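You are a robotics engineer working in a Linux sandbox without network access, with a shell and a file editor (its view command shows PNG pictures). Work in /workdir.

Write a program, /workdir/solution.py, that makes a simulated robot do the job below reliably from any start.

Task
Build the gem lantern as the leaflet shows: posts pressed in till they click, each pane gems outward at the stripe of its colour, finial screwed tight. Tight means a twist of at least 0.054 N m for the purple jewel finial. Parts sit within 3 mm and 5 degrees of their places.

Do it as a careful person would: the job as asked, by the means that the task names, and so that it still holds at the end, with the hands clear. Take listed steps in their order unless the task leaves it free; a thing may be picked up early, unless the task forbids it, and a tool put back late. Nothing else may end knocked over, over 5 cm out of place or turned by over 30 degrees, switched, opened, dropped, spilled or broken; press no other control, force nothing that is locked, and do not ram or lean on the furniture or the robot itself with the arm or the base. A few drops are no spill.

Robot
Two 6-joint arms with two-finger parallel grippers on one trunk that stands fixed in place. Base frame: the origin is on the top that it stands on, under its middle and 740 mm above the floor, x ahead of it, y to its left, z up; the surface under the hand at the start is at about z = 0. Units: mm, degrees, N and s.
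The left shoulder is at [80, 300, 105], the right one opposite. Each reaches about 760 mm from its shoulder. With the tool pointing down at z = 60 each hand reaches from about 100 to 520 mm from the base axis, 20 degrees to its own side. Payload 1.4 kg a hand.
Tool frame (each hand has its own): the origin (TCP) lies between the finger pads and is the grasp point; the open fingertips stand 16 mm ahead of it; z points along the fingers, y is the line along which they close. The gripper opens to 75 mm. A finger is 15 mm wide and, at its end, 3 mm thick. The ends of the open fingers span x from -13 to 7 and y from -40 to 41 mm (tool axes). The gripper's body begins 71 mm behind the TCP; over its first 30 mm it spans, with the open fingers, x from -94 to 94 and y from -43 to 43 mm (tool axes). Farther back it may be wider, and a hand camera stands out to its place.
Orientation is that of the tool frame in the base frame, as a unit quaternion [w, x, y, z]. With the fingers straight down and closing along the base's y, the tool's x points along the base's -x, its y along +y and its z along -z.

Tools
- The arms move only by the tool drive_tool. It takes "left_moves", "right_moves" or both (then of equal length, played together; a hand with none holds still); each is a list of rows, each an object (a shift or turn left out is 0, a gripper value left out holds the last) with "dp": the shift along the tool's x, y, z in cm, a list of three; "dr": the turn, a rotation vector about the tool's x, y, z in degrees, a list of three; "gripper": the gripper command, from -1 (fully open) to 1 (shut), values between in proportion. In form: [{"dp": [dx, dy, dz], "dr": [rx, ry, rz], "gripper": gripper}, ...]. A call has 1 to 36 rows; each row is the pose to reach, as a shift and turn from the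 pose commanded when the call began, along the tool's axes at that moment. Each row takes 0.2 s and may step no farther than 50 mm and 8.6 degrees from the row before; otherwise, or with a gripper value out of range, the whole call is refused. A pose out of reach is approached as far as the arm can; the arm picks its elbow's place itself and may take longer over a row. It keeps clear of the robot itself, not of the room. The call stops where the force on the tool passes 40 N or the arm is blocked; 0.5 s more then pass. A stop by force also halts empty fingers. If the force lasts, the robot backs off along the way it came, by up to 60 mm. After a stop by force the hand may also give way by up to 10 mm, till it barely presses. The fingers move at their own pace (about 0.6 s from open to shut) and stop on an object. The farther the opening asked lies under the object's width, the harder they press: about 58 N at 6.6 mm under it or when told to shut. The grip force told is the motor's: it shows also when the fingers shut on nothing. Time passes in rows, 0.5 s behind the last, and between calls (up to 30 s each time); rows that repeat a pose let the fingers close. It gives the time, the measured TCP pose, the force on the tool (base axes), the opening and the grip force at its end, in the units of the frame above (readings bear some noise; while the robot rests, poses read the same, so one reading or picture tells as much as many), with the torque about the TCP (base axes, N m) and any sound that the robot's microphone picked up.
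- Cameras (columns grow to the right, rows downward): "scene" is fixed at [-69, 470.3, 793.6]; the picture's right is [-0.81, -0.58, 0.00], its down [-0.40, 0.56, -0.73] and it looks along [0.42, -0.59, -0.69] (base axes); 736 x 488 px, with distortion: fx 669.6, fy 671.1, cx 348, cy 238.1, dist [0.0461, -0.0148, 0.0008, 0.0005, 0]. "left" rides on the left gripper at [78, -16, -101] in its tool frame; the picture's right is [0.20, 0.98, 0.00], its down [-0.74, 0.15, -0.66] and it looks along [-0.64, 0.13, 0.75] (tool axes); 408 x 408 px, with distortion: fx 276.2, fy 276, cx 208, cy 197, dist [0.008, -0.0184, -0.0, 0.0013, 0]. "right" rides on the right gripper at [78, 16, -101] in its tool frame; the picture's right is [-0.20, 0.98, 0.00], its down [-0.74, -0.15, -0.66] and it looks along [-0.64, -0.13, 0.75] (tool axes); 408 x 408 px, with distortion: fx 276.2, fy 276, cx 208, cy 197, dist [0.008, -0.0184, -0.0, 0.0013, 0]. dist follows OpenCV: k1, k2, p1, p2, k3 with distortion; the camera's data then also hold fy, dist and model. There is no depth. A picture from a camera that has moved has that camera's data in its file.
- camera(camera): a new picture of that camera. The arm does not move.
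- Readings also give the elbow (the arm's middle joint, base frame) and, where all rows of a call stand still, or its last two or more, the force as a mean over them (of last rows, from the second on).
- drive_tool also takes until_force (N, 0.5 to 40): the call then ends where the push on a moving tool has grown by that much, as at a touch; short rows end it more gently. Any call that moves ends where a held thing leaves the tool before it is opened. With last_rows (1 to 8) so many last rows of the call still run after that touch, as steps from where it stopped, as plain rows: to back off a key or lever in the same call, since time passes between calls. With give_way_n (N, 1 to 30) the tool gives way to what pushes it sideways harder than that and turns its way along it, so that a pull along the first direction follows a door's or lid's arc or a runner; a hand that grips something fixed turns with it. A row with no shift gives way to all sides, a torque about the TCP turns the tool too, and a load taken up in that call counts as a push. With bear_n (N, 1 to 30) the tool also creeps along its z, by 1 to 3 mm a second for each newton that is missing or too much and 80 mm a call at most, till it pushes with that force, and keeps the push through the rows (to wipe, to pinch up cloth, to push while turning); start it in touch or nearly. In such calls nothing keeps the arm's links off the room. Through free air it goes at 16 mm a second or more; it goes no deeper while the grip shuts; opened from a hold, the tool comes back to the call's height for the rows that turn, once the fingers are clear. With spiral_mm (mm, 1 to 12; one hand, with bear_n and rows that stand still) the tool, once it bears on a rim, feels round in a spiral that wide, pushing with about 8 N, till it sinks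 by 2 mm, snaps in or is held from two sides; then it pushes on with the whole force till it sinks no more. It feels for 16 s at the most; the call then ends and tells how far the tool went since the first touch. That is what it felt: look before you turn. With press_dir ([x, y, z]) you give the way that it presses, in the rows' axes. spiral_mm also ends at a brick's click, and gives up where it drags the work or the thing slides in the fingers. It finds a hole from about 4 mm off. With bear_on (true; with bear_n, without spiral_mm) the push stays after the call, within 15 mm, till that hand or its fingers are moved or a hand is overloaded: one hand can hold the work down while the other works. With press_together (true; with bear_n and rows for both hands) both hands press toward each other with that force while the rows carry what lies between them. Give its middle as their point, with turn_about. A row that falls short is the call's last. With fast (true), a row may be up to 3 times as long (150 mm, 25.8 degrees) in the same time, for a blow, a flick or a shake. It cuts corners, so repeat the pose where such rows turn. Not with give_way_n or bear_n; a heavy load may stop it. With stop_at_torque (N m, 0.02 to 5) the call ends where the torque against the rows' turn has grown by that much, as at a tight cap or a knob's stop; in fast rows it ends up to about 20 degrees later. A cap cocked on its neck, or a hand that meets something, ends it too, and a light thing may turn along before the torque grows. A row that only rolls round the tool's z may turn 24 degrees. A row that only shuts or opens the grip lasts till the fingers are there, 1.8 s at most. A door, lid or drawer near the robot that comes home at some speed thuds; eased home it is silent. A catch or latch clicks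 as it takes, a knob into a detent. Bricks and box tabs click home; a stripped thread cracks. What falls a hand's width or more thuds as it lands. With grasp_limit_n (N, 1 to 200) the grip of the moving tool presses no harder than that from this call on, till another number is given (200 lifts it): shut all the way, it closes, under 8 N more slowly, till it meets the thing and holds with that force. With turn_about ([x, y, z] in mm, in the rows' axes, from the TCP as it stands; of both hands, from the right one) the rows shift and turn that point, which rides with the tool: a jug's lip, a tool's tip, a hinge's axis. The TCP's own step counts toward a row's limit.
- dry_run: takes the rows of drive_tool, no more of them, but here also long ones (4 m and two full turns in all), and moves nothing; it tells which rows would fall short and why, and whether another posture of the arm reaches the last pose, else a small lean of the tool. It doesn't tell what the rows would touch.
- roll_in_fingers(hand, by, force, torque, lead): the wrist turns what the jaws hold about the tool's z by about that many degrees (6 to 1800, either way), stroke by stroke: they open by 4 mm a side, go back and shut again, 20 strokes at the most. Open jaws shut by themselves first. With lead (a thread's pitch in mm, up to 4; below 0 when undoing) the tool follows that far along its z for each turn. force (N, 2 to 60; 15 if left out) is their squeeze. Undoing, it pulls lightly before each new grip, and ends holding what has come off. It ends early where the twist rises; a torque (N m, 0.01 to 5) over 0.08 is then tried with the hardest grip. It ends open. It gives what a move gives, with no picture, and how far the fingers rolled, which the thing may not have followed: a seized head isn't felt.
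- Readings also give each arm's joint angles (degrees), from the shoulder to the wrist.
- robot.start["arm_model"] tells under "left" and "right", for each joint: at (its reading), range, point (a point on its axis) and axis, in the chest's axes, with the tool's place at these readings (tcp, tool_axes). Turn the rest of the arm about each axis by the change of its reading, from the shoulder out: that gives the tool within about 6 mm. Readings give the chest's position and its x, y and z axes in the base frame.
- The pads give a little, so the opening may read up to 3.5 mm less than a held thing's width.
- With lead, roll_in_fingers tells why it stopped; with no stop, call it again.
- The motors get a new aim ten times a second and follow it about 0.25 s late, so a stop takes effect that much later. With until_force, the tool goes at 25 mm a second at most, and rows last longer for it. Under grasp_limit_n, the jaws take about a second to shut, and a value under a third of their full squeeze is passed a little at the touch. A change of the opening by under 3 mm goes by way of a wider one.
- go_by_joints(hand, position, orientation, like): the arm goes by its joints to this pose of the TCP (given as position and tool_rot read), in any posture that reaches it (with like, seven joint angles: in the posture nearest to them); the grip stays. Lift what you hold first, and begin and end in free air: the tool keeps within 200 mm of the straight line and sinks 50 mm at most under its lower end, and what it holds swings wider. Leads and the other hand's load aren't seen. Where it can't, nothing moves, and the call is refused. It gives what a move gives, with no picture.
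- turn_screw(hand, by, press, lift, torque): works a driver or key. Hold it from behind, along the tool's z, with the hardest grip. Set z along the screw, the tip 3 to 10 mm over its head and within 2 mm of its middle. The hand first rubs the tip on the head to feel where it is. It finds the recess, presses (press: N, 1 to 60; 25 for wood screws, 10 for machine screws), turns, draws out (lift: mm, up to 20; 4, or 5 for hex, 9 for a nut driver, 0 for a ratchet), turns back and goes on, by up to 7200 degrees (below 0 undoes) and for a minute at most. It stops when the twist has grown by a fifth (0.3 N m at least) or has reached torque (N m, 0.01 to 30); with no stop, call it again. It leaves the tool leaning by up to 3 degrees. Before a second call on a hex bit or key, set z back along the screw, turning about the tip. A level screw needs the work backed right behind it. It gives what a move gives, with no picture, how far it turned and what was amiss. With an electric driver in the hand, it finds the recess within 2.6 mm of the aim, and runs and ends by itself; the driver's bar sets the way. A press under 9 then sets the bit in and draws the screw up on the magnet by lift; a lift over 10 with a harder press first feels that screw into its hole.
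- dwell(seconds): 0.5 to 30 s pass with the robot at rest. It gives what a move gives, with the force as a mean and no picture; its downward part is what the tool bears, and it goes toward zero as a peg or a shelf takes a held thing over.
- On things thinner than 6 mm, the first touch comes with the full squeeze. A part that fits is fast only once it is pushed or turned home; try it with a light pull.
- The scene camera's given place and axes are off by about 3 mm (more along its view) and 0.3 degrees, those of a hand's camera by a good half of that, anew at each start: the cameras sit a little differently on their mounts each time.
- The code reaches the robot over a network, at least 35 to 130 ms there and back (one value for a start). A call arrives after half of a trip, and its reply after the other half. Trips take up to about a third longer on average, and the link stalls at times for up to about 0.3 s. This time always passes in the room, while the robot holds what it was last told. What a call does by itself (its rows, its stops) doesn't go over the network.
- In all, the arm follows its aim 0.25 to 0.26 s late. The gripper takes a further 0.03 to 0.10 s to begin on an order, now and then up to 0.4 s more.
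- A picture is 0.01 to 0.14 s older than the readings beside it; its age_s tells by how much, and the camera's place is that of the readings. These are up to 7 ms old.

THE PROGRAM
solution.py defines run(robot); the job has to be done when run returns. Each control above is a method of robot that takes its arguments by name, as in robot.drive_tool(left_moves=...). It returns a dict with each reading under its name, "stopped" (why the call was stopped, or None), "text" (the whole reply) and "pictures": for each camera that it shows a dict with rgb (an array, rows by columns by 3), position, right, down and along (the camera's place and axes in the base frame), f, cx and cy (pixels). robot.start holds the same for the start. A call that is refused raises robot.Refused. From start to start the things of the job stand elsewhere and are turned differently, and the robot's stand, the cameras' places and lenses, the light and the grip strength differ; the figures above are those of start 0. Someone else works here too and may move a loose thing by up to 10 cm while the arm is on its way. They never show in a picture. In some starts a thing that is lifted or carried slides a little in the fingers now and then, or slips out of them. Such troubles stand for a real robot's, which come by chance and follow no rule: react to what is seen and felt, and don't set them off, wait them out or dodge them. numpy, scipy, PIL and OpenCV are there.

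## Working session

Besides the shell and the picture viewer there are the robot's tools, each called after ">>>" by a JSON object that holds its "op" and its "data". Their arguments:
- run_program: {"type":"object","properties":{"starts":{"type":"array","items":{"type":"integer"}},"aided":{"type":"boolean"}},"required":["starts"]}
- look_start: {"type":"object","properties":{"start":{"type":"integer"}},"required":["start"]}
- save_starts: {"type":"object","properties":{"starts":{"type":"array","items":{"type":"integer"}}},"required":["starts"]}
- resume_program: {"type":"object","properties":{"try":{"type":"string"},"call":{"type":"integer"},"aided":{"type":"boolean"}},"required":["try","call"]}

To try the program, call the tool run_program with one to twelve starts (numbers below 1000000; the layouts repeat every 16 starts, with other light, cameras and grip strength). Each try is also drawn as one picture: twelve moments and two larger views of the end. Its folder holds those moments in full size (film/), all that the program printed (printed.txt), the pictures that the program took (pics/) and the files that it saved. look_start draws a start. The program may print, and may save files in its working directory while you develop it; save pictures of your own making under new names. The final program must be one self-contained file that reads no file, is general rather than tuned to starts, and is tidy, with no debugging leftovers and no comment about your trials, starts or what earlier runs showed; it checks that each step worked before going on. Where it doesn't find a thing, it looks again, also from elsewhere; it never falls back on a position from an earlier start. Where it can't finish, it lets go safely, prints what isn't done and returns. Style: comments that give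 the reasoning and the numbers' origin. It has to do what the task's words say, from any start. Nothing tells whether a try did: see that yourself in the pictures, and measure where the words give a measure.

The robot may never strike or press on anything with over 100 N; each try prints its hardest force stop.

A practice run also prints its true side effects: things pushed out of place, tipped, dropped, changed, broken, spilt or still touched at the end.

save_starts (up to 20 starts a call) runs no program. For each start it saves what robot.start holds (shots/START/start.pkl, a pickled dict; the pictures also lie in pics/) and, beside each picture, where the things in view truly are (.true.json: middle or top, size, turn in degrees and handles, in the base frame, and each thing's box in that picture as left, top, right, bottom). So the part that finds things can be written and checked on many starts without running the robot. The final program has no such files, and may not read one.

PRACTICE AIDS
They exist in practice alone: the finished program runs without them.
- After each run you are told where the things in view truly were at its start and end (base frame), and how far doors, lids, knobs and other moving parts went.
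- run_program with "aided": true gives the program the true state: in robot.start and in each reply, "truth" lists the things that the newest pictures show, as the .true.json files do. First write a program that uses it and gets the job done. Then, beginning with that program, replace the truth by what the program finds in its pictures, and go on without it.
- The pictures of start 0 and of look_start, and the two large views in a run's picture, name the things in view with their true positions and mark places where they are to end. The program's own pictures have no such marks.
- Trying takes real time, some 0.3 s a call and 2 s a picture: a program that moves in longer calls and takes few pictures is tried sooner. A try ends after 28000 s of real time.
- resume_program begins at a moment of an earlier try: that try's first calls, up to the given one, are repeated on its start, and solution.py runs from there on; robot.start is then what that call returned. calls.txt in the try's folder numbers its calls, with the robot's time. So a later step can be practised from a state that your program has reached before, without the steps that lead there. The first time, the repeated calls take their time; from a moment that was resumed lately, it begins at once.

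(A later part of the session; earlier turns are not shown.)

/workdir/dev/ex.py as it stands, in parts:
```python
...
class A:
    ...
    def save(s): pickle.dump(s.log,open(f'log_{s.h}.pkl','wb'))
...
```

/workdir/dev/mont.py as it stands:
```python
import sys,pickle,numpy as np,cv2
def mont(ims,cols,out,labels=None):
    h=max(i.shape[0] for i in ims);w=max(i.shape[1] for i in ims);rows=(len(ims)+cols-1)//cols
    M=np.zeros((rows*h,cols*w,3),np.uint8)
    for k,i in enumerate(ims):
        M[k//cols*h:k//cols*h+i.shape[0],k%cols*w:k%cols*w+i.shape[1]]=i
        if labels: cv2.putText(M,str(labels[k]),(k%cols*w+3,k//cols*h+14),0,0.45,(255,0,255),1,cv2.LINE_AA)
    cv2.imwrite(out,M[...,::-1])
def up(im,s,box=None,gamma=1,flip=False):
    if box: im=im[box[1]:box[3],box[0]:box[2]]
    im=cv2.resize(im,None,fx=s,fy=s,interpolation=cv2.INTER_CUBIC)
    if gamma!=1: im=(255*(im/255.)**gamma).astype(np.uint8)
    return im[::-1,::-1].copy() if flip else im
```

```bash
cd /workdir; cat src/50_room.py; cat dev/use.sh; cat dev/ed.py
```

```text
# ---------------------------------------------------------------- keeping clear

FULL_OPEN = 75.0
TUCKED = np.array([0.0, -40, 95, 70, 90, 0])  # hand high and drawn back
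ASIDE = -30.0  # heading of an arm that is out of the way
PAD = 8.0  # the pads bear this far ahead of the TCP, halfway to the fingertips


def hold(point, yaw, pitch):
    """Tool poses with the pads at a point: yawed, and leaning forward from straight down."""
    return shift(point) @ yawed(yaw) @ about(1, 180.0 - np.asarray(pitch)) @ shift(0, 0, -PAD)


def parked(world, hand, heading=ASIDE):
    """Joint angles of the tucked arm, swung as far toward a heading as the side wall allows."""
    for angle in np.linspace(heading, 0, 7):
        joints = np.r_[angle, TUCKED[1:]]
        if min(at(frame)[1] for frame in world.links(hand, joints)) > WALL_Y + 115:
            break
    return joints


def hand_balls(hand, width):
    """The gripper, wrist and camera as rows of x, y, z and radius in the tool's frame."""
    corners = finger_corners(1)[1::4]
    balls = []
    for z in (16, 10, 3, -5, -14, -23, -32, -42, -52, -62, -71):
        back, thick = (np.interp(-z, -corners[:, 2], corners[:, k]) for k in (0, 1))
        xs = np.linspace(back, 7, int((7 - back) / 9) + 2)
        outline = [(x, thick) for x in xs] + [(x, y) for x in (back, 7) for y in (0, thick / 2)]
        balls += [(x, side * (width / 2 + y), z, 0) for x, y in outline for side in (-1, 1)]
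    # The body's rear edge gets 6 mm extra: it swings that far when a held part sits 3 degrees askew.
    balls += [(x, y, -80, 14 + 6 * (x < -80)) for x in np.linspace(-84, -3, 5) for y in (-32, -11, 11, 32)]
    balls += [(-44, 0, z, r) for z, r in ((-110, 40), (-140, 34), (-170, 40))]
    balls += [(x, -SIDE[hand] * (x + 44) / 8, -112, 8) for x in range(-10, 75, 12)]
    balls += [(86, -SIDE[hand] * 18, -111, 21)]
    return np.array(balls, float)


def outline_balls(shape):
    """A held part as points along its edges."""
    points = np.vstack([shape.corners, shape.point[::4]])
    points = np.unique(points.round(), axis=0)
    points = points[np.unique((points / 5).round(), axis=0, return_index=True)[1]]
    return np.c_[points, np.zeros(len(points))]


POST_BOX = block((-9, 9), (-9, 9), (0, POST_HEIGHT), "black")
ARM_BASE = lathe(8, [(48, -105), (48, 40)], "robot")
KEEP_OUT = lathe(16, [(90, -105), (90, -10), (48, 40)], "robot")  # the controller's margin round it
# Household things stand beyond the board's left end; the arms stay above them.
ROOM = [block((-170, 380), (430, 680), (0, 110), "room"),
        block((-900, 900), (WALL_Y - 500, WALL_Y), (0, 1500), "room"),
        block((WALL_X, WALL_X + 500), (-900, 1500), (0, 1500), "room")]
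ELBOW_BALLS = np.array([[0, 0, 0, 50.0], [-55, 0, 14, 45]])
WRIST_BALLS = np.array([[0, 0, 0, 45.0], [-35, 0, WRIST_LINK, 42],
                        *([-72, y, WRIST_LINK + z, 16] for y in (-20, 20) for z in (-20, 20))])


class Obstacles:
    """What one hand must not touch, as the world is believed to be now."""

    def __init__(self, world, hand, ignore=(), other_parked=False):
        self.world, self.hand = world, hand
        solids = [(solid, np.eye(4)) for solid in BOARD.solids + ROOM]
        solids += [(solid, world.stand) for solid in STAND.solids]
        solids += [(ARM_BASE, world.links(side)[0]) for side in HANDS]
        for part in world.known():
            if part not in ignore and part.hand != hand:
                own = {"post": [POST_BOX], "plinth": PLINTH.solids[:1]}.get(part.kind, part.shape.solids)
                solids += [(solid, world.pose(part)) for solid in own]
        for part in world.parts:
            if part.hint:  # a lost part may have come to rest anywhere round there, also on top of things
                corners = carry(world.pose(part.hint.base) @ part.hint.pose, part.shape.corners)
                spans = np.c_[corners.min(0) - 50, corners.max(0) + [50, 50, 20]]
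                solids.append((block(*spans, "room"), np.eye(4)))
        frames = world.links(OTHER[hand], parked(world, OTHER[hand]) if other_parked else None)
        for shape, pose in [*zip(LINK_MASKS[1:], frames[1:]), (WRIST_MASK, frames[-1]),
                            (PALM_MASK, frames[-1]), (PALM_MASK, frames[-1] @ shift(0, 0, 65))]:
            solids += [(solid, pose) for solid in shape.solids]
        self.solids = []
        for solid, pose in solids:
            corners = carry(pose, solid.corners)
            self.solids.append((solid.planes @ inv(pose), corners.min(0), corners.max(0)))

    def gaps(self, poses, balls, enough=40.0):
        """How far some balls are (up to `enough`): a row for each pose, a column for each thing."""
        points, radii = carry(poses, balls[:, :3]), balls[:, 3]
        low, high = (points - radii[:, None]).min(1), (points + radii[:, None]).max(1)
        gaps = np.full((len(self.solids), len(poses)), enough)
        for gap, (planes, box_low, box_high) in zip(gaps, self.solids):
            gap[:] = np.maximum(box_low - high, low - box_high).max(1)
            near = gap < enough
            if near.any():
                distance = (points[near] @ planes[:, :3].T + planes[:, 3]).max(2) - radii
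                gap[near] = np.maximum(gap[near], distance.min(1))
        return np.minimum(np.c_[gaps.T, low[:, 2]], enough)

    def hand_gaps(self, joints, width):
        """The same for hand and arm, at rows of joint angles.

        The hand's gaps to its own arm are added. They count threefold, being known much better.
        """
        frames = self.world.links(self.hand, joints)
        balls = hand_balls(self.hand, width)
        gaps = np.min([self.gaps(frames[-1], balls), self.gaps(frames[3], WRIST_BALLS),
                       self.gaps(frames[2], ELBOW_BALLS)], 0)
        balls = balls[balls[:, 2] > -120]
        foot, upper_arm, forearm = (carry(inv(frame) @ frames[-1], balls[:, :3]) for frame in frames[:3])
        own = [(foot @ KEEP_OUT.planes[:, :3].T + KEEP_OUT.planes[:, 3]).max(2)]
        for local, length, girth in ((upper_arm, UPPER_ARM, 38), (forearm, FOREARM - 60, 40)):
            local[..., 2] -= np.clip(local[..., 2], 0, length)
            own.append(norm(local) - girth)
        return np.c_[gaps, 3 * (own - balls[:, 3]).min(2).T]


#!/bin/bash
# use.sh [RUN N] | final : freezes src and writes solution.py
cd /workdir; rm -rf frozen; cp -r src frozen
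if [ "$1" = final ]; then cat src/*.py > solution.py
else
echo "import sys; sys.path.insert(0,'/workdir/dev')
from harness import *" > solution.py
if [ -n "$1" ]; then echo "def run(robot): resumed(robot,'$1',$2)" >> solution.py; else echo "def run(robot): session(robot,S.run)" >> solution.py; fi
fi
cat src/*.py > tmp/whole.py; python -m pyflakes tmp/whole.py 2>/dev/null || python tmp/whole.py
def sub(f,*pairs):
    import glob
    p=glob.glob('/workdir/src/'+f+'*')[0];s=open(p).read()
    for a,b in zip(pairs[::2],pairs[1::2]):
        assert s.count(a)==1,(f,s.count(a),a[:80])
        s=s.replace(a,b)
    open(p,'w').write(s)
def between(f,a,b,new):
    import glob
    p=glob.glob('/workdir/src/'+f+'*')[0];s=open(p).read();i=s.index(a);j=s.index(b,i) if b else len(s)
    open(p,'w').write(s[:i]+new+s[j:])
```

```bash
cd /workdir; cat src/40_world.py; sed -n 1,75p src/70_find.py
```

```text
# ---------------------------------------------------------------- what is where

class Part:
    """A loose piece. Its pose is kept relative to the board, a hand, or the part it stands on."""

    def __init__(self, name, kind, shape):
        self.name, self.kind, self.shape = name, kind, shape
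        self.anchor = None
        self.hand = None
        self.base = None
        self.built = False
        self.fast = False  # its catch or thread has taken, so it must not be lifted again
        self.hint = None  # while it is lost: the spot at which to look first
        self.failed = []  # moves that got stuck


View = collections.namedtuple("View", "picture camera scene")


class World:
    """A Kalman filter over the errors of arms and cameras and over the places of the parts.

    The readings are some degrees off, mostly by constant joint offsets. Every picture that shows
    the board refines these errors; parts are then measured in the same picture.
    """

    # Standard deviations: mm and degrees for poses, degrees for joints.
    PRIORS = {"foot": [25, 25, 8, 0.8, 0.8, 0.5], "offset": [0.5, 1, 1.5, 4, 2, 3],
              "sag": [0, 0.3, 0.5, 0.5, 0.6, 0], "play": [0.1, 0.04, 0.04, 0.08, 0.08, 0.08],
              "mount": [1.2, 1.2, 2.5, 0.25, 0.25, 0.25]}
    SCENE_PRIOR = [6, 6, 8, 0.5, 0.5, 0.5]

    def __init__(self, robot):
        self.robot = robot
        # The robot's base frame in the board's frame. Until the plinth is seen, the robot is taken
        # to stand as near to the side wall as its foot plates allow.
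        self.stand = shift(-300, WALL_Y + 420, 0)
        self.plinth = Part("plinth", "plinth", PLINTH)
        self.candle = Part("candle", "candle", CANDLE)
        self.posts = [Part(f"post {k + 1}", "post", POST) for k in range(4)]
        self.panes = {c: Part(c + " pane", "pane", pane_shape(c)) for c in STRIPE_YAW}
        self.roof = Part("roof", "roof", ROOF)
        self.finial = Part("finial", "finial", FINIAL)
        self.leaflet = Part("leaflet", "leaflet", LEAFLET)
        self.parts = [self.plinth, self.candle, *self.posts, *self.panes.values(), self.roof,
                      self.finial, self.leaflet]
        names = ["scene", *itertools.product(HANDS, self.PRIORS), *self.parts]
        self.slot = {name: np.arange(6 * k, 6 * k + 6) for k, name in enumerate(names)}
        self.state = np.zeros(6 * len(names))
        self.spread = np.zeros((len(self.state),) * 2)
        self.told, self.joints, self.width, self.mount = {}, {}, {}, {}
        self.reply = None
        self.plinth_gone = False
        self.fitness = 0.0  # of the last match: about 1 for a good one, 0 by chance
        self.hear(robot.start)
        self._reset("scene", self.SCENE_PRIOR)
        for hand in HANDS:
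            self.mount[hand] = inv(self.told[hand]) @ Picture(hand, robot.start["pictures"][hand]).told
            for name, sigma in self.PRIORS.items():
                self._reset((hand, name), sigma)
            # However far the hand is turned from its reading, its tip is only millimetres off.
            rates = self._rates(lambda state, hand=hand: self.tool(hand, state),
                                self._arm_slots(hand), at(self.told[hand]))[:3]
            gain = self.spread @ rates.T
            self.spread -= gain @ np.linalg.solve(rates @ gain + 9.0**2 * np.eye(3), gain.T)

    def hear(self, reply):
        """Takes in the readings of a reply."""
        self.reply = reply
        for hand in HANDS:
            w, x, y, z = reply[hand + "_tool_rot"]
            self.told[hand] = shift(reply[hand + "_position"])
            self.told[hand][:3, :3] = Rotation.from_quat([x, y, z, w]).as_matrix()
            self.joints[hand] = np.delete(np.array(reply[hand + "_joint angles"], float), 2)
            self._refine_joints(hand, self.told[hand])
            self.width[hand] = reply[hand + "_width"]
        return reply

    def _refine_joints(self, hand, told):
        # Joint readings are rounded to 0.1 degrees (0.7 mm at the hand); poses are finer.
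        joints = inverse(hand, told)
        if np.abs(joints - self.joints[hand]).max() < 2:
            self.joints[hand] = joints

    def _reset(self, name, sigma):
        slot = self.slot[name]
        self.state[slot] = self.spread[slot, :] = self.spread[:, slot] = 0
        self.loosen(name, sigma)

    def belief(self):
        """A copy of the estimates, to return to after trying a guess."""
        return self.state.copy(), self.spread.copy(), self.stand, self.plinth.anchor

    def return_to(self, belief):
        self.state, self.spread = belief[0].copy(), belief[1].copy()
        self.stand, self.plinth.anchor = belief[2:]

    def loosen(self, name, sigma):
        """Admits that something may have changed by about this much."""
        self.spread[self.slot[name], self.slot[name]] += np.square(sigma)

    def moved(self, hand, strained=False):
        """Joint play is new after each move; links also bend while the hand presses."""
        self._reset((hand, "play"), np.array(self.PRIORS["play"]) * (4 if strained else 1))
        self.loosen((hand, "offset"), [0.01] * 6)

    def _arm_slots(self, hand):
        return np.hstack([self.slot[hand, name] for name in self.PRIORS])

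    def _joint_error(self, hand, joints, state):
        offset, sag, play = (state[self.slot[hand, name]] for name in ("offset", "sag", "play"))
        lean = np.zeros(np.shape(joints))
        lean[..., 1:4] = np.cumsum(joints[..., 1:4], -1)
        lean[..., 4] = joints[..., 4] - 90
        return offset + play + sag * np.sin(np.radians(lean))

    def _foot(self, hand, state):
        return self.stand @ pivot(ARM_FOOT * [1, SIDE[hand], 0], nudge(state[self.slot[hand, "foot"]]))

    def links(self, hand, joints=None, state=None):
        """True link frames at these joint readings."""
        state = self.state if state is None else state
        joints = self.joints[hand] if joints is None else np.asarray(joints, float)
        foot = self._foot(hand, state)
        return [foot @ frame
                for frame in link_frames(hand, joints + self._joint_error(hand, joints, state))]

    def tool(self, hand, state=None):
        return self.links(hand, None, state)[-1]

    def joints_for(self, hand, tool):
        """The joint readings at which the tool truly stands at a pose (or a stack of them)."""
        true = inverse(hand, inv(self._foot(hand, self.state)) @ tool)
        first = true - self._joint_error(hand, true, self.state)
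        return true - self._joint_error(hand, first, self.state)

    def camera(self, picture, state=None):
        state = self.state if state is None else state
        if picture.camera == "scene":
            return self.stand @ picture.told @ nudge(state[self.slot["scene"]])
        hand = picture.camera
        return self.tool(hand, state) @ self.mount[hand] @ nudge(state[self.slot[hand, "mount"]])

    def pose(self, part, state=None):
        """A part's pose in the board's frame; None stands for the board."""
        if part is None:
            return np.eye(4)
        state = self.state if state is None else state
        own = nudge(state[self.slot[part]])
        if part.hand:
            return self.tool(part.hand, state) @ own @ part.anchor
        return self.pose(part.base, state) @ pivot(at(part.anchor), own) @ part.anchor

    def grasp(self, part):
        """The tool's pose in the frame of the part that it holds."""
        return inv(self.pose(part)) @ self.tool(part.hand)

    def put(self, part, pose, sigma, base=None):
        """Believes a part to rest at a pose; sigma is along and about the axes of its base."""
        part.anchor, part.hand, part.base = inv(self.pose(base)) @ pose, None, base
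        self._reset(part, sigma)

    def attach(self, part, hand, grasp, sigma):
        """Believes a part to be held; sigma is along and about the tool's axes."""
        part.anchor, part.hand, part.base = inv(grasp), hand, None
        self._reset(part, sigma)

    def forget(self, part):
        part.anchor = part.hand = part.base = None

    def known(self):
        return [part for part in self.parts if part.anchor is not None]

    def _rates(self, pose_at, slots, centre):
        """How a pose moves (mm at the centre, degrees) for each unit of the state."""
        rates = np.zeros((6, len(self.state)))
        back = inv(pose_at(self.state))
        for index in slots:
            if self.spread[index, index] > 0:
                state = self.state.copy()
                state[index] += 0.01
                change = pose_at(state) @ back
                rates[:3, index] = (carry(change, centre) - centre) / 0.01
                rates[3:, index] = np.degrees(change[[2, 0, 1], [1, 2, 0]]) / 0.01
        return rates

    def scene(self, camera):
        """Shapes and poses of the board, the known parts, and the robot as it may hide them."""
        scene = [(BOARD, np.eye(4))] + [(part.shape, self.pose(part)) for part in self.known()]
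        scene.append((STAND, self.stand))
        for hand in HANDS:
            frames = self.links(hand)
            scene += [(FINGER_MASK[side], frames[-1] @ shift(0, side * self.width[hand] / 2, 0))
                      for side in (-1, 1)] + [(PALM_MASK, frames[-1])]
            scene += list(zip(LINK_MASKS[:2] if hand == camera else LINK_MASKS, frames))
            if hand != camera:
                scene.append((WRIST_MASK, frames[-1]))
        return scene

    def measure(self, picture, part=None, least=0.55):
        """Matches a part (or the board) to a picture.

        Returns the share of its expected edges that were found, or None if too few are in view.
        The estimate changes only where that share is at least `least`.
        """
        body = 0 if part is None else 1 + self.known().index(part)
        slots = [self.slot["scene"] if picture.camera == "scene" else self._arm_slots(picture.camera)]
        link = part
        while link:
            slots += [self.slot[link]] + ([self._arm_slots(link.hand)] if link.hand else [])
            link = link.base
        prior = self.state.copy()
        for step in range(4):
            camera = self.camera(picture)
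            edges = Edges(picture, camera, self.scene(picture.camera), body)
            if edges.count < 12:
                self.state, self.fitness = prior, 0.0
                return None

            def seen(state, camera=camera):
                return camera @ inv(self.camera(picture, state)) @ self.pose(part, state)

            rates = self._rates(seen, np.unique(np.hstack(slots)), edges.centre)
            spread = rates @ self.spread @ rates.T
            mean = rates @ (prior - self.state)
            move = edges.best_move(mean, spread, wide=step == 0)
            information, pull = edges.evidence(move, 0.6)
            gain = self.spread @ rates.T @ np.linalg.inv(np.eye(6) + information @ spread)
            self.state = prior + gain @ (pull - information @ mean)
            if np.abs(edges.rate @ move).max() < 1.0:
                break
        share = edges.share(move)
        self.fitness = edges.merit(move, mean, spread) / edges.vote.sum()
        if share >= least:
            self.spread = self.spread - gain @ information @ rates @ self.spread
            self.spread = (self.spread + self.spread.T) / 2
        else:
            self.state = prior
        return share

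    def track(self, picture, part):
        """Like measure, for a resting part that may have been nudged."""
        before = self.belief()
        share = self.measure(picture, part)
        if share is None or share > 0.92:
            return share
        unmoved, place = self.belief(), carry(self.pose(part), part.shape.middle)
        self.return_to(before)
        self.loosen(part, [10, 10, 0, 0, 0, 5] if part is self.plinth else [6, 6, 1.5, 2, 2, 8])
        moved = self.measure(picture, part) or 0
        # A match farther off may be a neighbour that looks the same.
        if moved >= max(share + 0.1, 0.65) and norm(carry(self.pose(part), part.shape.middle) - place) < 22:
            return moved
        self.return_to(unmoved)
        return share

    def track_load(self, picture, part):
        """Like measure, for a held part that may have slid in the fingers.

        Its long edges fit anywhere along a slide, so each length is tried by itself. One picture
        hardly tells a slide from a sideways shift; downward and outward is by far the likelier.
        """
        way = unit((UP - self.tool(part.hand)[2, :3]) * [1, 0, 1])
        guesses = [(0, [0.2, 0.1, 0.2, 0.1, 0.3, 0.1], 0), (0, [4, 0.2, 6, 0.4, 5, 0.5], 0.25)]
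        guesses += [(slide, [slide / 8, 0.1, 1.2, 0.1, 1.5, 0.1], 0.04) for slide in (-3, 3, 6, 9, 12)]
        before, outcomes = self.belief(), []
        for slide, sigma, handicap in guesses:
            self.return_to(before)
            self.state[self.slot[part][:3]] += slide * way
            self.loosen(part, sigma)
            self.measure(picture, part)
            outcomes.append((self.fitness - handicap, self.belief()))
        self.return_to(max(outcomes, key=lambda outcome: outcome[0])[1])

    def snap(self, camera):
        """A new picture."""
        picture = Picture(camera, self.robot.camera(camera=camera)["pictures"][camera])
        if camera == "scene":
            self.loosen("scene", [0.2, 0.2, 0.2, 0.01, 0.01, 0.01])
        else:
            self._refine_joints(camera, picture.told @ inv(self.mount[camera]))
        return picture

    def look(self, camera):
        """A new picture, with the camera's place corrected by the plinth and the board in it."""
        picture = self.snap(camera)
        share = self.track(picture, self.plinth)
        if share is not None:
            self.plinth_gone = share < 0.45
        self.measure(picture)
        if self.roof.built:
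            self.measure(picture, self.roof)
        return picture

    def view(self, picture):
        """A picture with its camera's pose and what it should show, to be used later on."""
        return View(picture, self.camera(picture), self.scene(picture.camera))


# ---------------------------------------------------------------- finding things

def grid(*axes):
    """All combinations of some lists of values, one flat array for each list."""
    return [values.ravel() for values in np.meshgrid(*axes, indexing="ij")]


def top_view(picture, camera, xs, ys, height):
    """The picture's log colours on a level plane, and where the picture covers that plane."""
    points = np.stack(np.broadcast_arrays(xs[:, None], ys[None, :], float(height)), -1)
    local = carry(inv(camera), points)
    pixels = picture.pixel(local)
    return sample(picture.tone, pixels), picture.holds(pixels) & (local[..., 2] > 30), points


def plinth_in(picture, camera):
    """The plinth's pose in the camera's parent frame, from the pattern of its four stripes."""
    cell = 3.0
    xs, ys = np.arange(-400, 400, cell), np.arange(-800, 500, cell)
    tone, covered, _ = top_view(picture, camera, xs, ys, PLINTH_TOP)
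    hue = tone[..., 1:] - cv2.blur(tone[..., 1:], (61, 61)) / 2
    maps = {}
    for colour in STRIPE_YAW:
        own = PAINT_TONE[PAINTS.index(colour), 1:] - [0.04, 0.1]
        likeness = np.clip(hue @ own / (own @ own) * 2 - 0.5, 0, 1) * (unit(hue) @ unit(own) > 0.85)
        maps[colour] = (likeness * covered).astype(np.float32)
    window = np.stack(np.meshgrid(*[np.arange(-30, 31) * cell] * 2, indexing="ij"), -1)
    best = (0.0, None)
    for yaw in range(0, 360, 6):
        total = 0
        for colour, side in STRIPE_YAW.items():
            u, v = np.moveaxis(np.abs(window @ yawed(yaw + side)[:2, :2] - [57, 0]), -1, 0)
            stripe, around = (u < 7) & (v < 30), (u < 16) & (v < 42)
            kernel = stripe / stripe.sum() - (around & ~stripe) / (around & ~stripe).sum()
            total = total + np.maximum(cv2.filter2D(maps[colour], -1, kernel), 0)
        i, j = np.unravel_index(total.argmax(), total.shape)
        if total[i, j] > best[0]:
            best = total[i, j], shift(xs[i], ys[j], PLINTH_TOP) @ yawed(yaw)
    return best[1] if best[0] > 1.3 else None


# For each kind of part: the radius of the patch that it makes from above, and its attitudes at rest.
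# Besides the plain ones, a candle rests on rim and flame, and a finial on its collar or crown.
PATCH = {"candle": 19, "post": 16, "pane": 38, "roof": 58, "finial": 11}
ATTITUDES = {"candle": [(0, [0]), (90, range(0, 360, 24)), (131, range(0, 360, 30))],
             "post": [(0, range(0, 90, 30)), (90, range(0, 360, 15))],
             "pane": [(90, range(0, 180, 15)), (-90, range(0, 180, 15))],
             "roof": [(0, range(0, 90, 15))],
             "finial": [(0, [0, 22]), (180, [0, 22]),
                        *((tilt, range(0, 360, 30)) for tilt in (72, 90, 131))]}


def ring_mean(values, weights, inner, outer):
    """The weighted mean between two radii round each cell, and the mean weight there."""
    span = np.arange(-int(outer), int(outer) + 1)
    radius = np.hypot(*np.meshgrid(span, span))
    ring = ((radius >= inner) & (radius <= outer)).astype(np.float32)
    total, weight = (cv2.filter2D(image.astype(np.float32), -1, ring / ring.sum(),
                                  borderType=cv2.BORDER_CONSTANT) for image in (values * weights, weights))
    return total / np.maximum(weight, 0.01), weight


def patches_in(view, part, nearest):
    """Places where bare table, board or plinth should be, but something of a part's colour and size is.

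    The search begins at x = nearest. The clearest patches come first.
    """
    picture, camera, scene = view
    cell = 3.0
    radius = PATCH[part.kind] / cell
    tone, covered, points = top_view(picture, camera, np.arange(nearest, 330, cell),
                                     np.arange(WALL_Y, BOARD_Y[1] + 35, cell), 25)
    expected = np.full(covered.shape, -1)
    expected[covered] = cast(scene, at(camera), points[covered] - at(camera))[1][:, 3]
    bare, odd, tint = np.zeros(covered.shape, bool), np.zeros_like(tone), np.zeros(3)
```

```bash
cd /workdir; ls runs/027_start107 runs/027_start107/pics; cat runs/027_start107/printed.txt | head -40; cat dev/harness.py; cat dev/lib.py
```

```text
runs/027_start107:
all.py
calls.txt
film
film.png
out.txt
pics
printed.txt
rec2.pkl
solution.py
start.pkl

runs/027_start107/pics:
000_left.json
000_left.png
000_right.json
000_right.png
000_scene.json
000_scene.png
005_scene.json
005_scene.png
007_scene.json
007_scene.png
010_scene.json
010_scene.png
8 Gave up: the plinth is nowhere to be seen on its board
9 Not done: plinth, candle, post 1, post 2, post 3, post 4, blue pane, yellow pane, red pane, green pane, roof, finial
calls 9 real 27 cpu 5
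"""development wrapper: logs calls, pictures and beliefs"""
import glob,pickle,sys,os,time,types,traceback,json
import numpy as np
def load():
    src=''.join(open(f).read() for f in sorted(glob.glob('/workdir/frozen/*.py')))
    fn=os.path.abspath('all.py') if '/runs/' in os.getcwd() else '/workdir/tmp/all.py'
    open(fn,'w').write(src)
    m=types.ModuleType('sol');sys.modules['sol']=m;exec(compile(src,fn,'exec'),m.__dict__);return m
S=load()
np.set_printoptions(precision=1,suppress=True,linewidth=200)
def fmt(P): return '%s r%s'%(S.at(P).round(1),np.r_[np.degrees(P[:2,2]),S.yaw_of(P)].round(1))
class Rec:
    def __init__(s,robot,start=None,n0=0):
        s.r=robot;s.start=start or robot.start;s.Refused=robot.Refused;s.n=n0;s.world=None;s.truth={};s.open=None;s.file=open('rec2.pkl','wb');s.t=0
        s.note(robot.start);s.t0=time.time();pickle.dump(s.start,open('start.pkl','wb'))
    def note(s,r):
        for t in r.get('truth') or []:
            if isinstance(t,dict) and 'name' in t and 'centre' in t:
                o=s.truth.get(t['name']);s.truth[t['name']]=t
                if o and 'post' not in t['name'] and (np.abs(np.subtract(o['centre'],t['centre'])).max()>1.5 or abs(o.get('tilt',0)-t.get('tilt',0))>2):
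                    O=[b for n,b in s.truth.items() if 'project board' in n][0]['centre']
                    print('   TRUE',t['name'],np.array(t['centre'])-[O[0]-35,O[1],0],t.get('yaw'),t.get('tilt'))
    def flush(s):
        if s.open is not None:
            w=s.world;d=s.open;s.open=None
            d['cam']=w.camera(S.Picture(d['camera'],d['data']));d['parts']={p.name:w.pose(p) for p in w.known()};d['belief']=belief(w);d['stand']=w.stand.copy()
            d['data']={k:v for k,v in d['data'].items() if k!='rgb'};pickle.dump(('pic',d),s.file);s.file.flush()
    def __getattr__(s,name):
        def call(**kw):
            s.flush()
            r=getattr(s.r,name)(**kw);s.n+=1
            who='>'.join(f.name for f in traceback.extract_stack() if f.filename.endswith('all.py') and f.name not in('run','drive','snap','build','attempt','install','advance','seat'))
            pickle.dump(('log',(s.n,name,kw,{k:v for k,v in r.items() if k!='pictures'})),s.file)
            if name=='camera':
                c=kw['camera'];s.open=dict(n=s.n,camera=c,data=r['pictures'][c],truth=r.get('truth'),who=who);print(s.n,'PIC',c,who)
            else:
                h=kw.get('hand') or ('left' if 'left_moves' in kw else 'right');s.t=r['time_s']
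                extra=[l for l in r['text'].split('\n') if not l.startswith(('left_','right_','chest','time_s','head','left joints','right joints'))]
                f=r.get(h+'_mean force',r[h+'_contact_force'])
                print(s.n,h[0].upper(),who,len(kw.get(h+'_moves',[])),' '.join('%s=%s'%(k,v) for k,v in kw.items() if 'moves' not in k and 'dir' not in k),'t%.0f'%r['time_s'],np.array(r[h+'_position']),'F',np.array(f),'tz %.2f'%r[h+'_ft_torque'][2],'w',r[h+'_width'],'g%.0f'%r[h+'_gripper_force'],'STOP '+r['stopped'] if r['stopped'] else '',' '.join(extra)[:300])
            s.note(r)
            return r
        return call
def enc(v):
    if isinstance(v,S.Part): return ('part',v.name)
    if isinstance(v,S.Spot): return ('spot',[enc(x) for x in v])
    return v
def dec(w,v):
    if isinstance(v,tuple) and v and v[0]=='part': return [q for q in w.parts if q.name==v[1]][0]
    if isinstance(v,tuple) and v and v[0]=='spot': return S.Spot(*[dec(w,x) for x in v[1]])
    return v
def belief(w):
    return dict(state=w.state.copy(),spread=w.spread.astype(np.float64),stand=w.stand.copy(),mount=dict(w.mount),told=dict(w.told),joints=dict(w.joints),width=dict(w.width),
        parts=[{k:enc(v) for k,v in p.__dict__.items() if k!='shape'} for p in w.parts])
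def restore(w,b):
    w.state=b['state'].copy();w.spread=b['spread'].copy();w.stand=b['stand'].copy();w.mount=dict(b['mount']);w.told=dict(b['told']);w.joints=dict(b['joints']);w.width=dict(b['width'])
    for p,d in zip(w.parts,b['parts']): p.__dict__.update({k:dec(w,v) for k,v in d.items()})
def spy(owner,name,after=None,before=None):
    f=getattr(owner,name,None)
    if f is None: return
    def g(*a,**k):
        if before: before(*a,**k)
        r=f(*a,**k)
        if after: after(r,*a,**k)
        return r
    setattr(owner,name,g)
def instrument(rec):
    W=S.World;init=W.__init__;meas=W.measure
    def i2(self,robot): init(self,robot);rec.world=self
    def m2(self,picture,part=None,*a,**k):
        c0=self.camera(picture)
        sh=meas(self,picture,part,*a,**k)
        if sh is not None:
            print('      ',part.name if part else 'board','%.2f'%sh,(fmt(self.pose(part))+' sd%s'%np.sqrt(np.diag(self.spread)[self.slot[part]]) if part else ''),'dcam',S.at(self.camera(picture))-S.at(c0),'own %s'%self.state[self.slot[part]] if part and part.hand else '')
        return sh
    W.__init__=i2;W.measure=m2
    spy(S,'plan',lambda r,w,p,g:print('PLAN',p.name,[(m.hand,round(float(m.cost),1),round(180-S.tilt_of(m.grasp))) for m in r]))
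    spy(S,'is_seated',lambda r,w,p,g:print('SEATED',p.name,r,fmt(S.inv(g)@w.pose(p))))
    spy(S.Transfer,'strain',lambda r,T,h:print('     strain at %.1f: %.1f slack %.1f'%(h,r,T.slack),S.at(S.inv(T.goal())@T.world.pose(T.part))))
    spy(S.Transfer,'on_stud',lambda r,T:print('     ON_STUD',r))
    spy(S.Scout,'examine',lambda r,s,p,P:print('EXAMINED',p.name,r,fmt(P),fmt(s.world.pose(p)) if r else ''))
    spy(S,'fits_at',lambda r,v,p,x:print('     fits',p.name,x,[(round(float(f.merit),1),round(f.share,2),round(S.tilt_of(f.pose))) for f in r[:3]]))
    spy(S.Builder,'advance',before=lambda B,p,g:checkpoint(rec,str(rec.n),B.arms))
    spy(S.Screw,'__init__',before=lambda s,w,arms:checkpoint(rec,str(rec.n),arms))
    spy(S.Scout,'get_bearings',lambda r,s:checkpoint(rec,str(rec.n),s.arms))
def session(robot,body,start=None,n0=0):
    out=sys.stdout;sys.stdout=open('out.txt','w',1)
    def p2(*a): print('!',*a);print(rec.n,*a,file=out)
    S.print=p2
    rec=Rec(robot,start,n0);instrument(rec);c0=time.process_time()
    try: body(rec)
    except Exception: traceback.print_exc(file=sys.stdout);print(traceback.format_exc()[-400:],file=out)
    rec.flush();rec.file.close()
    print('calls',rec.n,'real %.0f'%(time.time()-rec.t0),'cpu %.0f'%(time.process_time()-c0),file=out)
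    sys.stdout=out
def true_pose(rec,part):
    O=[t for n,t in rec.truth.items() if 'project board' in n][0]['centre']
    t=[t for n,t in rec.truth.items() if part.name in n]
    if t: return S.shift(np.array(t[0]['centre'])-[O[0]-35,O[1],0])@S.yawed(t[0]['yaw'])@S.shift(0,0,-t[0]['size'][2]/2)
def checkpoint(rec,name,arms):
    rec.flush();os.makedirs('ck',exist_ok=True);pickle.dump(dict(n=rec.n,belief=belief(rec.world),aims={h:a.aim for h,a in arms.items()},truth=rec.truth),open(f'ck/{name}.pkl','wb'));print('CK',name)
def resumed(robot,run,n,body=None):
    d=glob.glob('/workdir/runs/'+run)[0];c=pickle.load(open(f'{d}/ck/{n}.pkl','rb'))
    def b(rec):
        rec.truth={**c['truth'],**rec.truth}
        B=S.Builder(rec);restore(B.world,c['belief'])
        for h,a in B.arms.items(): a.aim=c['aims'][h]
        if body: return body(rec,B)
        S.Builder=lambda robot:B;S.run(rec)
    session(robot,b,pickle.load(open(d+'/start.pkl','rb')),c['n'])
def with_drops(names,seed=0):
    """test aid: opens the gripper once on the way for each of these parts"""
    todo=set(names);follow=S.Arm.follow
    def f(arm,path,width=None):
        p=arm.load()
        if p and p.name in todo:
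            todo.discard(p.name);rng=np.random.default_rng([seed,len(todo),int(abs(arm.world.state).sum()*1000)])
            t=rng.uniform(0.05,1);k=max(int(len(path)*t),3);follow(arm,path[:k]);print('! TESTDROP',p.name,round(t,2),fmt(arm.world.pose(p)))
            arm.grip(S.GRIPS[p.kind].width+14);arm.grip(0,rows=6)
        return follow(arm,path,width)
    S.Arm.follow=f
def with_shove(rec,when,way,off=4):
    """test aid: the left hand pushes the plinth away behind the program's back"""
    B1=S.Builder(rec);w1=B1.world;q0=dict(w1.joints);B1.scout.get_bearings()
    def sync(src,dst):
        dst.world.hear(src.world.reply)
        for a in dst.arms.values(): a.relax()
    def shove():
        a=B1.arms['left'];back=w1.joints['left'].copy();d=S.unit(np.r_[way,0]);n=np.cross(S.UP,d)
        p0=-d*84+n*off+[0,0,26];p1=p0+d*(14+S.norm(way));to=p0-S.at(w1.links('left')[0]);yaw=np.degrees(np.arctan2(to[1],to[0]))
        P=lambda p:S.hold(p,yaw,12)
        a.travel(P(p0+[0,0,45]),10);a.line(P(p0),10);a.line(P(p1),5,touching=True);a.relax();a.line(P(p1-8*d+[0,0,60]),10)
        w1.forget(w1.plinth);a.travel(back,75);print('! TESTSHOVE',when,way)
    if when=='early': shove()
    for h,a in B1.arms.items(): a.travel(S.TUCKED);a.follow(S.joint_path([w1.joints[h],S.raised(q0[h],20),q0[h]])[0],75)
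    rec.flush();B2=S.Builder(rec);todo=[1]
    def once(*a,**k):
        if todo: todo.pop();sync(B2,B1);shove();sync(B1,B2)
    spy(S.Scout,'find_board',lambda r,s,p:sync(B1,B2) if B2.world.reply is rec.start else 0)
    if when=='calibrate': spy(S.Scout,'calibrate',before=once)
    if when=='carry': spy(S.Transfer,'hover',before=once)
    S.Builder=lambda robot:B2;S.run(rec)
import glob,pickle,sys
exec(compile(''.join(open(f).read() for f in sorted(glob.glob('/workdir/src/*.py'))).replace('self.count = len(keep)','self.count = len(keep); self.kept = keep'),'/workdir/tmp/all.py','exec'))
open('/workdir/tmp/all.py','w').write(''.join(open(f).read() for f in sorted(glob.glob('/workdir/src/*.py'))))
from mont import mont,up
np.set_printoptions(precision=2,suppress=True,linewidth=170)
def overlay(pic,cam,scene,s=3,box=None,gamma=.7,bodies=None):
    im=up(pic.rgb,s,None,gamma).copy()
    for b,(sh,_) in enumerate(scene):
        if PAINTS[sh.solids[0].paint]=='robot' or (bodies is not None and b not in bodies): continue
        e=Edges(pic,cam,scene,b)
        if not e.count: continue
        e.search(5);ok=e._kernel(np.zeros(6),0.9).max(-1)>.2
        for p,o in zip(e.pixel,ok):
            cv2.circle(im,tuple(np.round(((p+.5)*s-.5)*8).astype(int).tolist()),max(6,int(2.5*s)),(0,255,255) if o else (255,0,0),-1,cv2.LINE_AA,3)
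    if box is not None:
        box=[int(max(0,b*s)) for b in box];im=im[box[1]:box[3],box[0]:box[2]]
    return im[::-1,::-1].copy() if pic.camera!='scene' else im
def fit_rel(pic,cam,scene,body,sig,movecam):
    "independent fit; moves the camera (movecam) or the body"
    sh,pose=scene[body];c=carry(pose,sh.middle)
    if movecam:
        J=np.eye(6);d=c-at(cam);J[:3,3:]=np.radians(np.cross(np.eye(3),d).T);S=J@np.diag(np.square(sig))@J.T
    else: S=np.diag(np.square(sig))*1.
    tot=np.zeros(6);sc=list(scene)
    for it in range(4):
        e=Edges(pic,cam,sc,body)
        if e.count<8: return None,0,None
        m=e.best_move(-tot,S,it==0);tot+=m
        M=shift(m[:3])@pivot(e.centre,turn(m[3:]))
        if movecam: cam=inv(M)@cam
        else: sc[body]=(sh,M@sc[body][1])
    return (cam if movecam else sc[body][1]),e.share(m),e
MOUNT0={h:np.array([[SIDE[h]*0.2034,-0.7385,-0.6428,77.6],[0.9791,SIDE[h]*0.1534,SIDE[h]*0.1335,-SIDE[h]*16.2],[0,-0.6565,0.7543,-100.6],[0,0,0,1]]) for h in HANDS}
def truth_things(s):
    import json
    T={}
    for c in ['scene','left','right']:
        for t in json.load(open(f'/workdir/shots/{s%16}/pics/000_{c}.true.json'))['things']: T[(t['name'],tuple(t.get('centre',[0])))]=t
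    return list(T.values())
def static_scene(s):
    O=[t for t in truth_things(s) if 'plinth' in t['name']][0]['centre'];B=shift(O[0],O[1],0)
    sc=[(BOARD,B)]+[(POST,B@shift(RACK_X,y,RACK_TOP)) for y in RACK_Y]
    sc+=[(pane_shape(c),B@shift(HOLDER_X,y,BOARD_TOP)@yawed(180)@about(1,2.)) for c,y in zip(('blue','yellow','green','red'),HOLDER_Y)]
    for t in truth_things(s):
        for k,sh,h in (('candle',CANDLE,57),('roof',ROOF,62),('finial',FINIAL,32)):
            if k in t['name']: sc.append((sh,shift(t['centre'])@yawed(t['yaw'])@shift(0,0,-h/2)))
    return sc
def own_mask(h,cam,w=75):
    T=cam@inv(MOUNT0[h]);return [(FINGER_MASK[s],T@shift(0,s*w/2,0)) for s in(-1,1)]+[(PALM_MASK,T)]
def edge_report(views,body,R=3.5,minn=15,filt=None):
    "views: (pic,cam,scene); prints for each model edge where the pictures put it"
    acc={}
    for p,cam,sc in views:
        b=body(sc) if callable(body) else body
        if b is None: continue
        sh,pose=sc[b];e=Edges(p,cam,sc,b)
        if not e.count: continue
        e.search(8)
        for i,k in enumerate(e.kept): acc.setdefault(sh.line[k],[]).append((e.rate[i,:3]@pose[:3,:3],e.offset[i],e.strength[i]))
    for ln in sorted(acc):
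        v=acc[ln]
        if len(v)<minn: continue
        mid=sh.point[sh.line==ln].mean(0);d=sh.along[ln]
        if filt and not filt(sh.solid[ln],mid,d): continue
        A,O,S=map(np.array,zip(*v));a=unit(np.cross(d,np.eye(3)[np.argmin(abs(d))]));b=np.cross(d,a)
        g=np.arange(-R,R+.01,.2);G=np.array([x*a+y*b for x in g for y in g])
        sc=np.array([np.log1p((S*np.exp(-.5*((O-(A@m)[:,None])/.6)**2)).max(1)/.08).mean() for m in G])-0.01*norm(G)**2
        m=G[sc.argmax()];w=np.linalg.eigvalsh(unit(A).T@unit(A)/len(A))
        print(sh.solid[ln],'mid',mid.round(1),'dir',d.round(1),'->',(mid+m).round(1),'n',len(v),'sc %.1f cond %.2f'%(sc.max(),w[1]**.5))
class FakeRobot:
    def __init__(s,start): s.start=start
class Lazy(dict):
    def __missing__(s,k):
        from PIL import Image
        return np.array(Image.open(s['file']))
def load_run(r):
    d=(glob.glob(f'/workdir/runs/{r}') or sorted(glob.glob(f'/workdir/runs/{r}*')))[0]
    if glob.glob(d+'/rec.pkl'): R=pickle.load(open(d+'/rec.pkl','rb'))
    else:
        R=dict(pics=[],log=[]);f=open(d+'/rec2.pkl','rb')
        while True:
            try: k,v=pickle.load(f)
            except Exception: break
            R['pics' if k=='pic' else 'log'].append(v)
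        files=[g for g in sorted(glob.glob(d+'/pics/*.png'),key=lambda g:int(g.split('/')[-1].split('_')[0])) if '/000_' not in g]
        for v,g in zip(R['pics'],files): v['data']=Lazy(v['data'],file=g)
    R['start']=pickle.load(open(d+'/start.pkl','rb'));R['dir']=d;return R
def dec(w,v):
    if isinstance(v,tuple) and v and v[0]=='part': return [q for q in w.parts if q.name==v[1]][0]
    if isinstance(v,tuple) and v and v[0]=='spot': return Spot(*[dec(w,x) for x in v[1]])
    return v
def world_of(R,b):
    w=World(FakeRobot(R['start']))
    w.state=b['state'].copy();w.spread=b['spread'].copy();w.stand=b['stand'].copy();w.mount=dict(b['mount']);w.told=dict(b['told']);w.joints=dict(b['joints']);w.width=dict(b['width'])
    for p,q in zip(w.parts,b['parts']): p.__dict__.update({k:dec(w,v) for k,v in q.items()})
    return w
def world_at(R,n):
    d=[d for d in R['pics'] if d['n']<=n][-1];return world_of(R,d['belief']),Picture(d['camera'],d['data'])
def world_ck(R,n): return world_of(R,pickle.load(open(R['dir']+f'/ck/{n}.pkl','rb'))['belief'])
def ideal_world(s):
    w=World(FakeRobot(pickle.load(open(f'/workdir/shots/{s}/start.pkl','rb'))));T=truth_things(s)
    O=[t for t in T if 'plinth' in t['name']][0]['centre'];w.stand=shift(-O[0],-O[1],0)
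    w.put(w.plinth,shift(0,0,33),[.1]*6)
    for p,y in zip(w.posts,RACK_Y): w.put(p,shift(RACK_X,y,RACK_TOP),[.1]*6)
    for c,y in zip(("blue", "yellow", "green", "red"), HOLDER_Y): w.put(w.panes[c],shift(HOLDER_X, y, BOARD_TOP) @ yawed(180)@about(1,2.),[.1]*6)
    t=[t for t in T if 'gem lantern leaflet' in t['name']]
    w.put(w.leaflet,w.stand@shift(t[0]['centre'][:2],0)@yawed(t[0]['yaw']+90)@shift(-96,0,0) if t else shift(215,20,0),[.1]*6)
    return w
def tune(make,par,views,sig,rounds=3,steps=(-1.2,-.6,-.25,.25,.6,1.2),fixed=()):
    "views: (pic,cam,scene) with the body first"
    def score(par):
        sh=make(**par);t=0
        for p,cam,sc in views:
            e=Edges(p,cam,[(sh,sc[0][1])]+sc[1:],0)
            if e.count: e.search(3);t+=(e.score(np.zeros(6),.6)-1.2*e.vote.sum())
        return t
    for r in range(rounds):
        sh=make(**par);shs=[]
        for p,cam,sc in views:
            sc[0]=(sh,sc[0][1]);P,s,e=fit_rel(p,cam,sc,0,sig,False);shs.append(round(s,2))
            if P is not None: sc[0]=(sh,P)
        best=score(par);print(shs,round(best))
        for k in par:
            if k in fixed: continue
            c=[(score({**par,k:par[k]+d}),par[k]+d) for d in steps]+[(best,par[k])]
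            best,par[k]=max(c)
        print({k:round(v,2) for k,v in par.items()})
    return par
```

```bash
cd /workdir; cat dev/mont.py; python -c "
import sys; sys.path.insert(0,'dev')
from PIL import Image
import numpy as np
d='runs/027_start107/pics/'
a=[np.array(Image.open(d+f).convert('RGB')) for f in ('000_scene.png','005_scene.png','007_scene.png','010_scene.png')]
im=np.vstack([np.hstack(a[:2]),np.hstack(a[2:])]);Image.fromarray(im).resize((1104,732)).save('tmp/a.png')
"; cat src/60_arm.py
```

```text
import sys,pickle,numpy as np,cv2
def mont(ims,cols,out,labels=None):
    h=max(i.shape[0] for i in ims);w=max(i.shape[1] for i in ims);rows=(len(ims)+cols-1)//cols
    M=np.zeros((rows*h,cols*w,3),np.uint8)
    for k,i in enumerate(ims):
        M[k//cols*h:k//cols*h+i.shape[0],k%cols*w:k%cols*w+i.shape[1]]=i
        if labels: cv2.putText(M,str(labels[k]),(k%cols*w+3,k//cols*h+14),0,0.45,(255,0,255),1,cv2.LINE_AA)
    cv2.imwrite(out,M[...,::-1])
def up(im,s,box=None,gamma=1,flip=False):
    if box: im=im[box[1]:box[3],box[0]:box[2]]
    im=cv2.resize(im,None,fx=s,fy=s,interpolation=cv2.INTER_CUBIC)
    if gamma!=1: im=(255*(im/255.)**gamma).astype(np.uint8)
    return im[::-1,::-1].copy() if flip else im
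# ---------------------------------------------------------------- moving an arm

class Stuck(Exception):
    """A step could not be done."""


class Lost(Exception):
    """A part is not where it was believed to be."""

    def __init__(self, part):
        super().__init__(f"lost the {part.name}")
        self.part = part


# N m per degree, from pressing a fingertip on the plinth: a stiff shoulder and a soft wrist.
JOINT_STIFFNESS = np.radians([400, 400, 400, 10, 10, 10])
MM_PER_DEGREE = np.array([7, 7, 6, 4, 3, 2.5])  # roughly how far each joint moves the hand


def eased(count):
    """Fractions of the way for `count` rows that start and end slowly."""
    return (1 - np.cos(np.linspace(0, np.pi, count + 1)[1:])) / 2


def joint_path(corners):
    """Joint angles through some corners, about 9 mm of the hand's way apart, and that way."""
    corners = np.array(corners)
    run = np.r_[0, np.cumsum(norm(np.diff(corners, axis=0) * MM_PER_DEGREE) + 1e-6)]
    along = np.linspace(0, run[-1], int(run[-1] / 9) + 3)
    return np.stack([np.interp(along, run, column) for column in corners.T], 1), along


def raised(joints, by):
    """A posture with the hand higher up, by about 5 mm for each unit."""
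    return np.clip(joints - by * np.array([0, 0.8, 0.1, 0.3, 0, 0]), *(JOINT_RANGE + [3, -3]).T)


class Arm:
    """Moves one hand to true poses, by way of the errors that the world has learned."""

    def __init__(self, world, hand):
        self.world, self.hand = world, hand
        self.aim = world.told[hand]  # the commanded pose, from which rows count
        self.heard = ""

    def pose(self):
        return self.world.tool(self.hand)

    def width(self):
        return self.world.width[self.hand]

    def load(self):
        return next((part for part in self.world.parts if part.hand == self.hand), None)

    def force(self):
        reply = self.world.reply
        force = reply.get(self.hand + "_mean force", reply[self.hand + "_contact_force"])
        return self.world.stand[:3, :3] @ force

    def drive(self, aims, width=None, touching=False, **options):
        """Sends commanded poses as rows; returns why it was stopped, if it was.

        In free air the command is taken to be where the hand came to rest, so that the next move
        also makes up for what friction held back. While touching, the two differ on purpose.
        """
        stopped = None
        for first in range(0, len(aims), 36):
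            steps = inv(self.aim) @ np.array(aims[first:first + 36])
            rows = [{"dp": (at(step) / 10).tolist(), "dr": rotvec(step).tolist()} for step in steps]
            if width is not None:
                rows[0]["gripper"] = float(np.clip(1 - 2 * width / FULL_OPEN, -1, 1))
            try:
                reply = self.world.robot.drive_tool(**{self.hand + "_moves": rows}, **options)
            except self.world.robot.Refused as refusal:
                raise Stuck(f"a move was refused: {refusal}") from None
            self.world.hear(reply)
            self.heard += str(reply.get("heard", ""))
            stopped = reply["stopped"]
            self.aim = self.aim @ steps[-1]
            if stopped:
                break
        self.world.moved(self.hand, touching)
        if stopped or not touching:
            self.relax()
        if self.load() and self.width() < GRIPS[self.load().kind].width * 0.6:
            raise Lost(self.load())
        if stopped and not touching:
            raise Stuck(f"the {self.hand} hand was stopped on its way")
        return stopped

    def relax(self):
        self.aim = self.world.told[self.hand]

    def grip(self, width, squeeze=None, touching=False, rows=3):
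        options = {} if squeeze is None else {"grasp_limit_n": squeeze}
        self.drive([self.aim] * rows, width, touching, **options)

    def set_down(self):
        """Lowers the held part straight down until it touches something."""
        part = self.load()
        height = carry(self.world.pose(part), part.shape.corners)[:, 2].min()
        self.drive(self.rows_to(shift(-height * UP) @ self.aim, 5), touching=True, until_force=8)

    def aim_for(self, pose, force=(0, 0, 0), point=None):
        """The command that puts the tool at a true pose while it exerts a force at a point."""
        joints = self.world.joints_for(self.hand, pose)
        if joint_room(joints) < -1:
            raise Stuck(f"the {self.hand} hand can't reach {at(pose).round()}")
        frames = self.world.links(self.hand, joints)
        point = at(pose) if point is None else point
        mirror = -SIDE[self.hand]
        axes = ((2, mirror), (1, 1), (1, 1), (1, 1), (0, mirror), (2, mirror))
        effort = [sign * frame[:3, axis] @ np.cross(point - at(frame), force) / 1000
                  for frame, (axis, sign) in zip(frames, axes)]
        return forward(self.hand, joints + effort / JOINT_STIFFNESS)

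    def reachable(self, pose):
        """The pose, tipped outward about the fingertips as far as it takes to get that high."""
        tip = carry(pose, [0, 0, 2 * PAD])
        axis = unit(np.cross(tip - at(self.world.links(self.hand)[0]), UP))
        for angle in range(0, 40, 2):
            tipped = pivot(tip, turn(axis * angle)) @ pose
            if joint_room(self.world.joints_for(self.hand, tipped)) > 0.5:
                return tipped
        return pose

    def rows_to(self, goal, step, start=None):
        """Commands along a straight line, about `step` mm a row at the most."""
        start = self.aim if start is None else start
        way, spin = at(goal) - at(start), rotvec(goal @ inv(start))
        count = int(max(norm(way) / step, norm(spin) / 7.5) * np.pi / 2) + 1
        return [shift(way * t) @ pivot(at(start), turn(spin * t)) @ start for t in eased(count)]

    def line(self, pose, step=18.0, width=None, touching=False, **options):
        """Moves straight to a pose and rests there for two rows, for a steady picture and force."""
        rows = self.rows_to(self.aim_for(pose), step)
        return self.drive(rows + rows[-1:] * 2, width, touching, **options)

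    def settle(self, pose, point=(0, 0, 0), within=0.35):
        """Repeats a move in free air until friction leaves a point of the tool close enough."""
        for _ in range(4):
            self.line(pose)
            if norm(carry(self.pose(), point) - carry(pose, point)) < within:
                break

    def low_ways(self, start, goal):
        """Corners of ways that only lift the hand over a stretch, the lowest first."""
        stations = np.linspace(0, 1, 5)
        poses = self.world.links(self.hand, start + np.outer(stations, goal - start))[-1]
        ways = []
        for lift in (15, 30, 50, 75, 105, 140):
            corners = self.world.joints_for(
                self.hand, np.array([self.reachable(shift(UP * lift) @ pose) for pose in poses]))
            for first, last in itertools.combinations_with_replacement(range(5), 2):
                if joint_room(corners[[first, last]]).min() > 0:
                    ways.append((lift * (1 + stations[last] - stations[first]), corners[[first, last]]))
        return [corners for _, corners in sorted(ways, key=lambda way: way[0])]

    def ways(self, start, goal):
        """Corners of ever higher ways. A load goes low and level, where a fall does least harm."""
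        yield []
        if self.load():
            yield from self.low_ways(start, goal)
        for by in (5, 10, 16, 24, 34):
            yield [raised((start + goal) / 2, by)]
            yield [raised(start, by), raised(goal, by)]
        for by in (0, 12):
            yield [raised(start, by), np.r_[start[0], TUCKED[1:]], np.r_[goal[0], TUCKED[1:]],
                   raised(goal, by)]

    def route(self, goal, width):
        """The first way through joint space that keeps well clear, or else the best that is free."""
        start = self.world.joints[self.hand]
        obstacles = Obstacles(self.world, self.hand)
        part = self.load()
        outline = outline_balls(part.shape) if part else None

        def gaps(path):
            gap = obstacles.hand_gaps(path, width)
            if part:
                poses = self.world.links(self.hand, path)[-1] @ inv(self.world.grasp(part))
                gap = np.c_[gap, obstacles.gaps(poses, outline)]
            return gap

        first, last = gaps(np.array([start, goal]))
        best = -np.inf, None
        for vias in self.ways(start, goal) if last.min() > 0 else []:
            path, along = joint_path([start, *vias, goal])
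            gap = gaps(path)
            # 20 mm from each thing, unless the way has to begin or end nearer to that one.
            wanted = np.minimum(np.add.outer(along / 12, first), np.add.outer(along[::-1] / 12, last))
            spare = (gap - np.minimum(wanted - 2, 20)).min()
            if spare > best[0] and (gap >= np.minimum(np.minimum(first, last) - 4, 3)).all():
                best = spare, path
            if spare >= 0:
                break
        if best[1] is None:
            raise Stuck(f"the {self.hand} hand finds no clear way")
        return best[1]

    def travel(self, goal, width=None):
        """Goes through free air to a true pose or to joint angles."""
        if np.ndim(goal) == 2:
            goal = inverse(self.hand, self.aim_for(goal))
        return self.follow(self.route(goal, max(self.width(), width or 0)), width)

    def follow(self, path, width=None):
        """Plays a way through joint space as rows that speed up and slow down gently."""
        poses = forward(self.hand, path)
        steps = inv(poses[:-1]) @ poses[1:]
        rows = np.r_[0, np.cumsum(np.max([norm(at(steps)) / 32, norm(rotvec(steps)) / 7,
                                          np.abs(np.diff(path, axis=0)).max(1) / 10], 0) + 1e-6)]
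        speeds = np.r_[0.3, 0.65, np.ones(max(int(rows[-1]) - 1, 0)), 0.7, 0.4, 0.15]
        marks = np.cumsum(speeds) / speeds.sum() * rows[-1]
        aims = list(forward(self.hand, np.stack([np.interp(marks, rows, c) for c in path.T], 1)))
        return self.drive(aims + aims[-1:] * 2, width)

    def park(self, heading=ASIDE):
        joints = parked(self.world, self.hand, heading)
        if np.abs(self.world.joints[self.hand] - joints).max() > 3:
            self.travel(joints)
```

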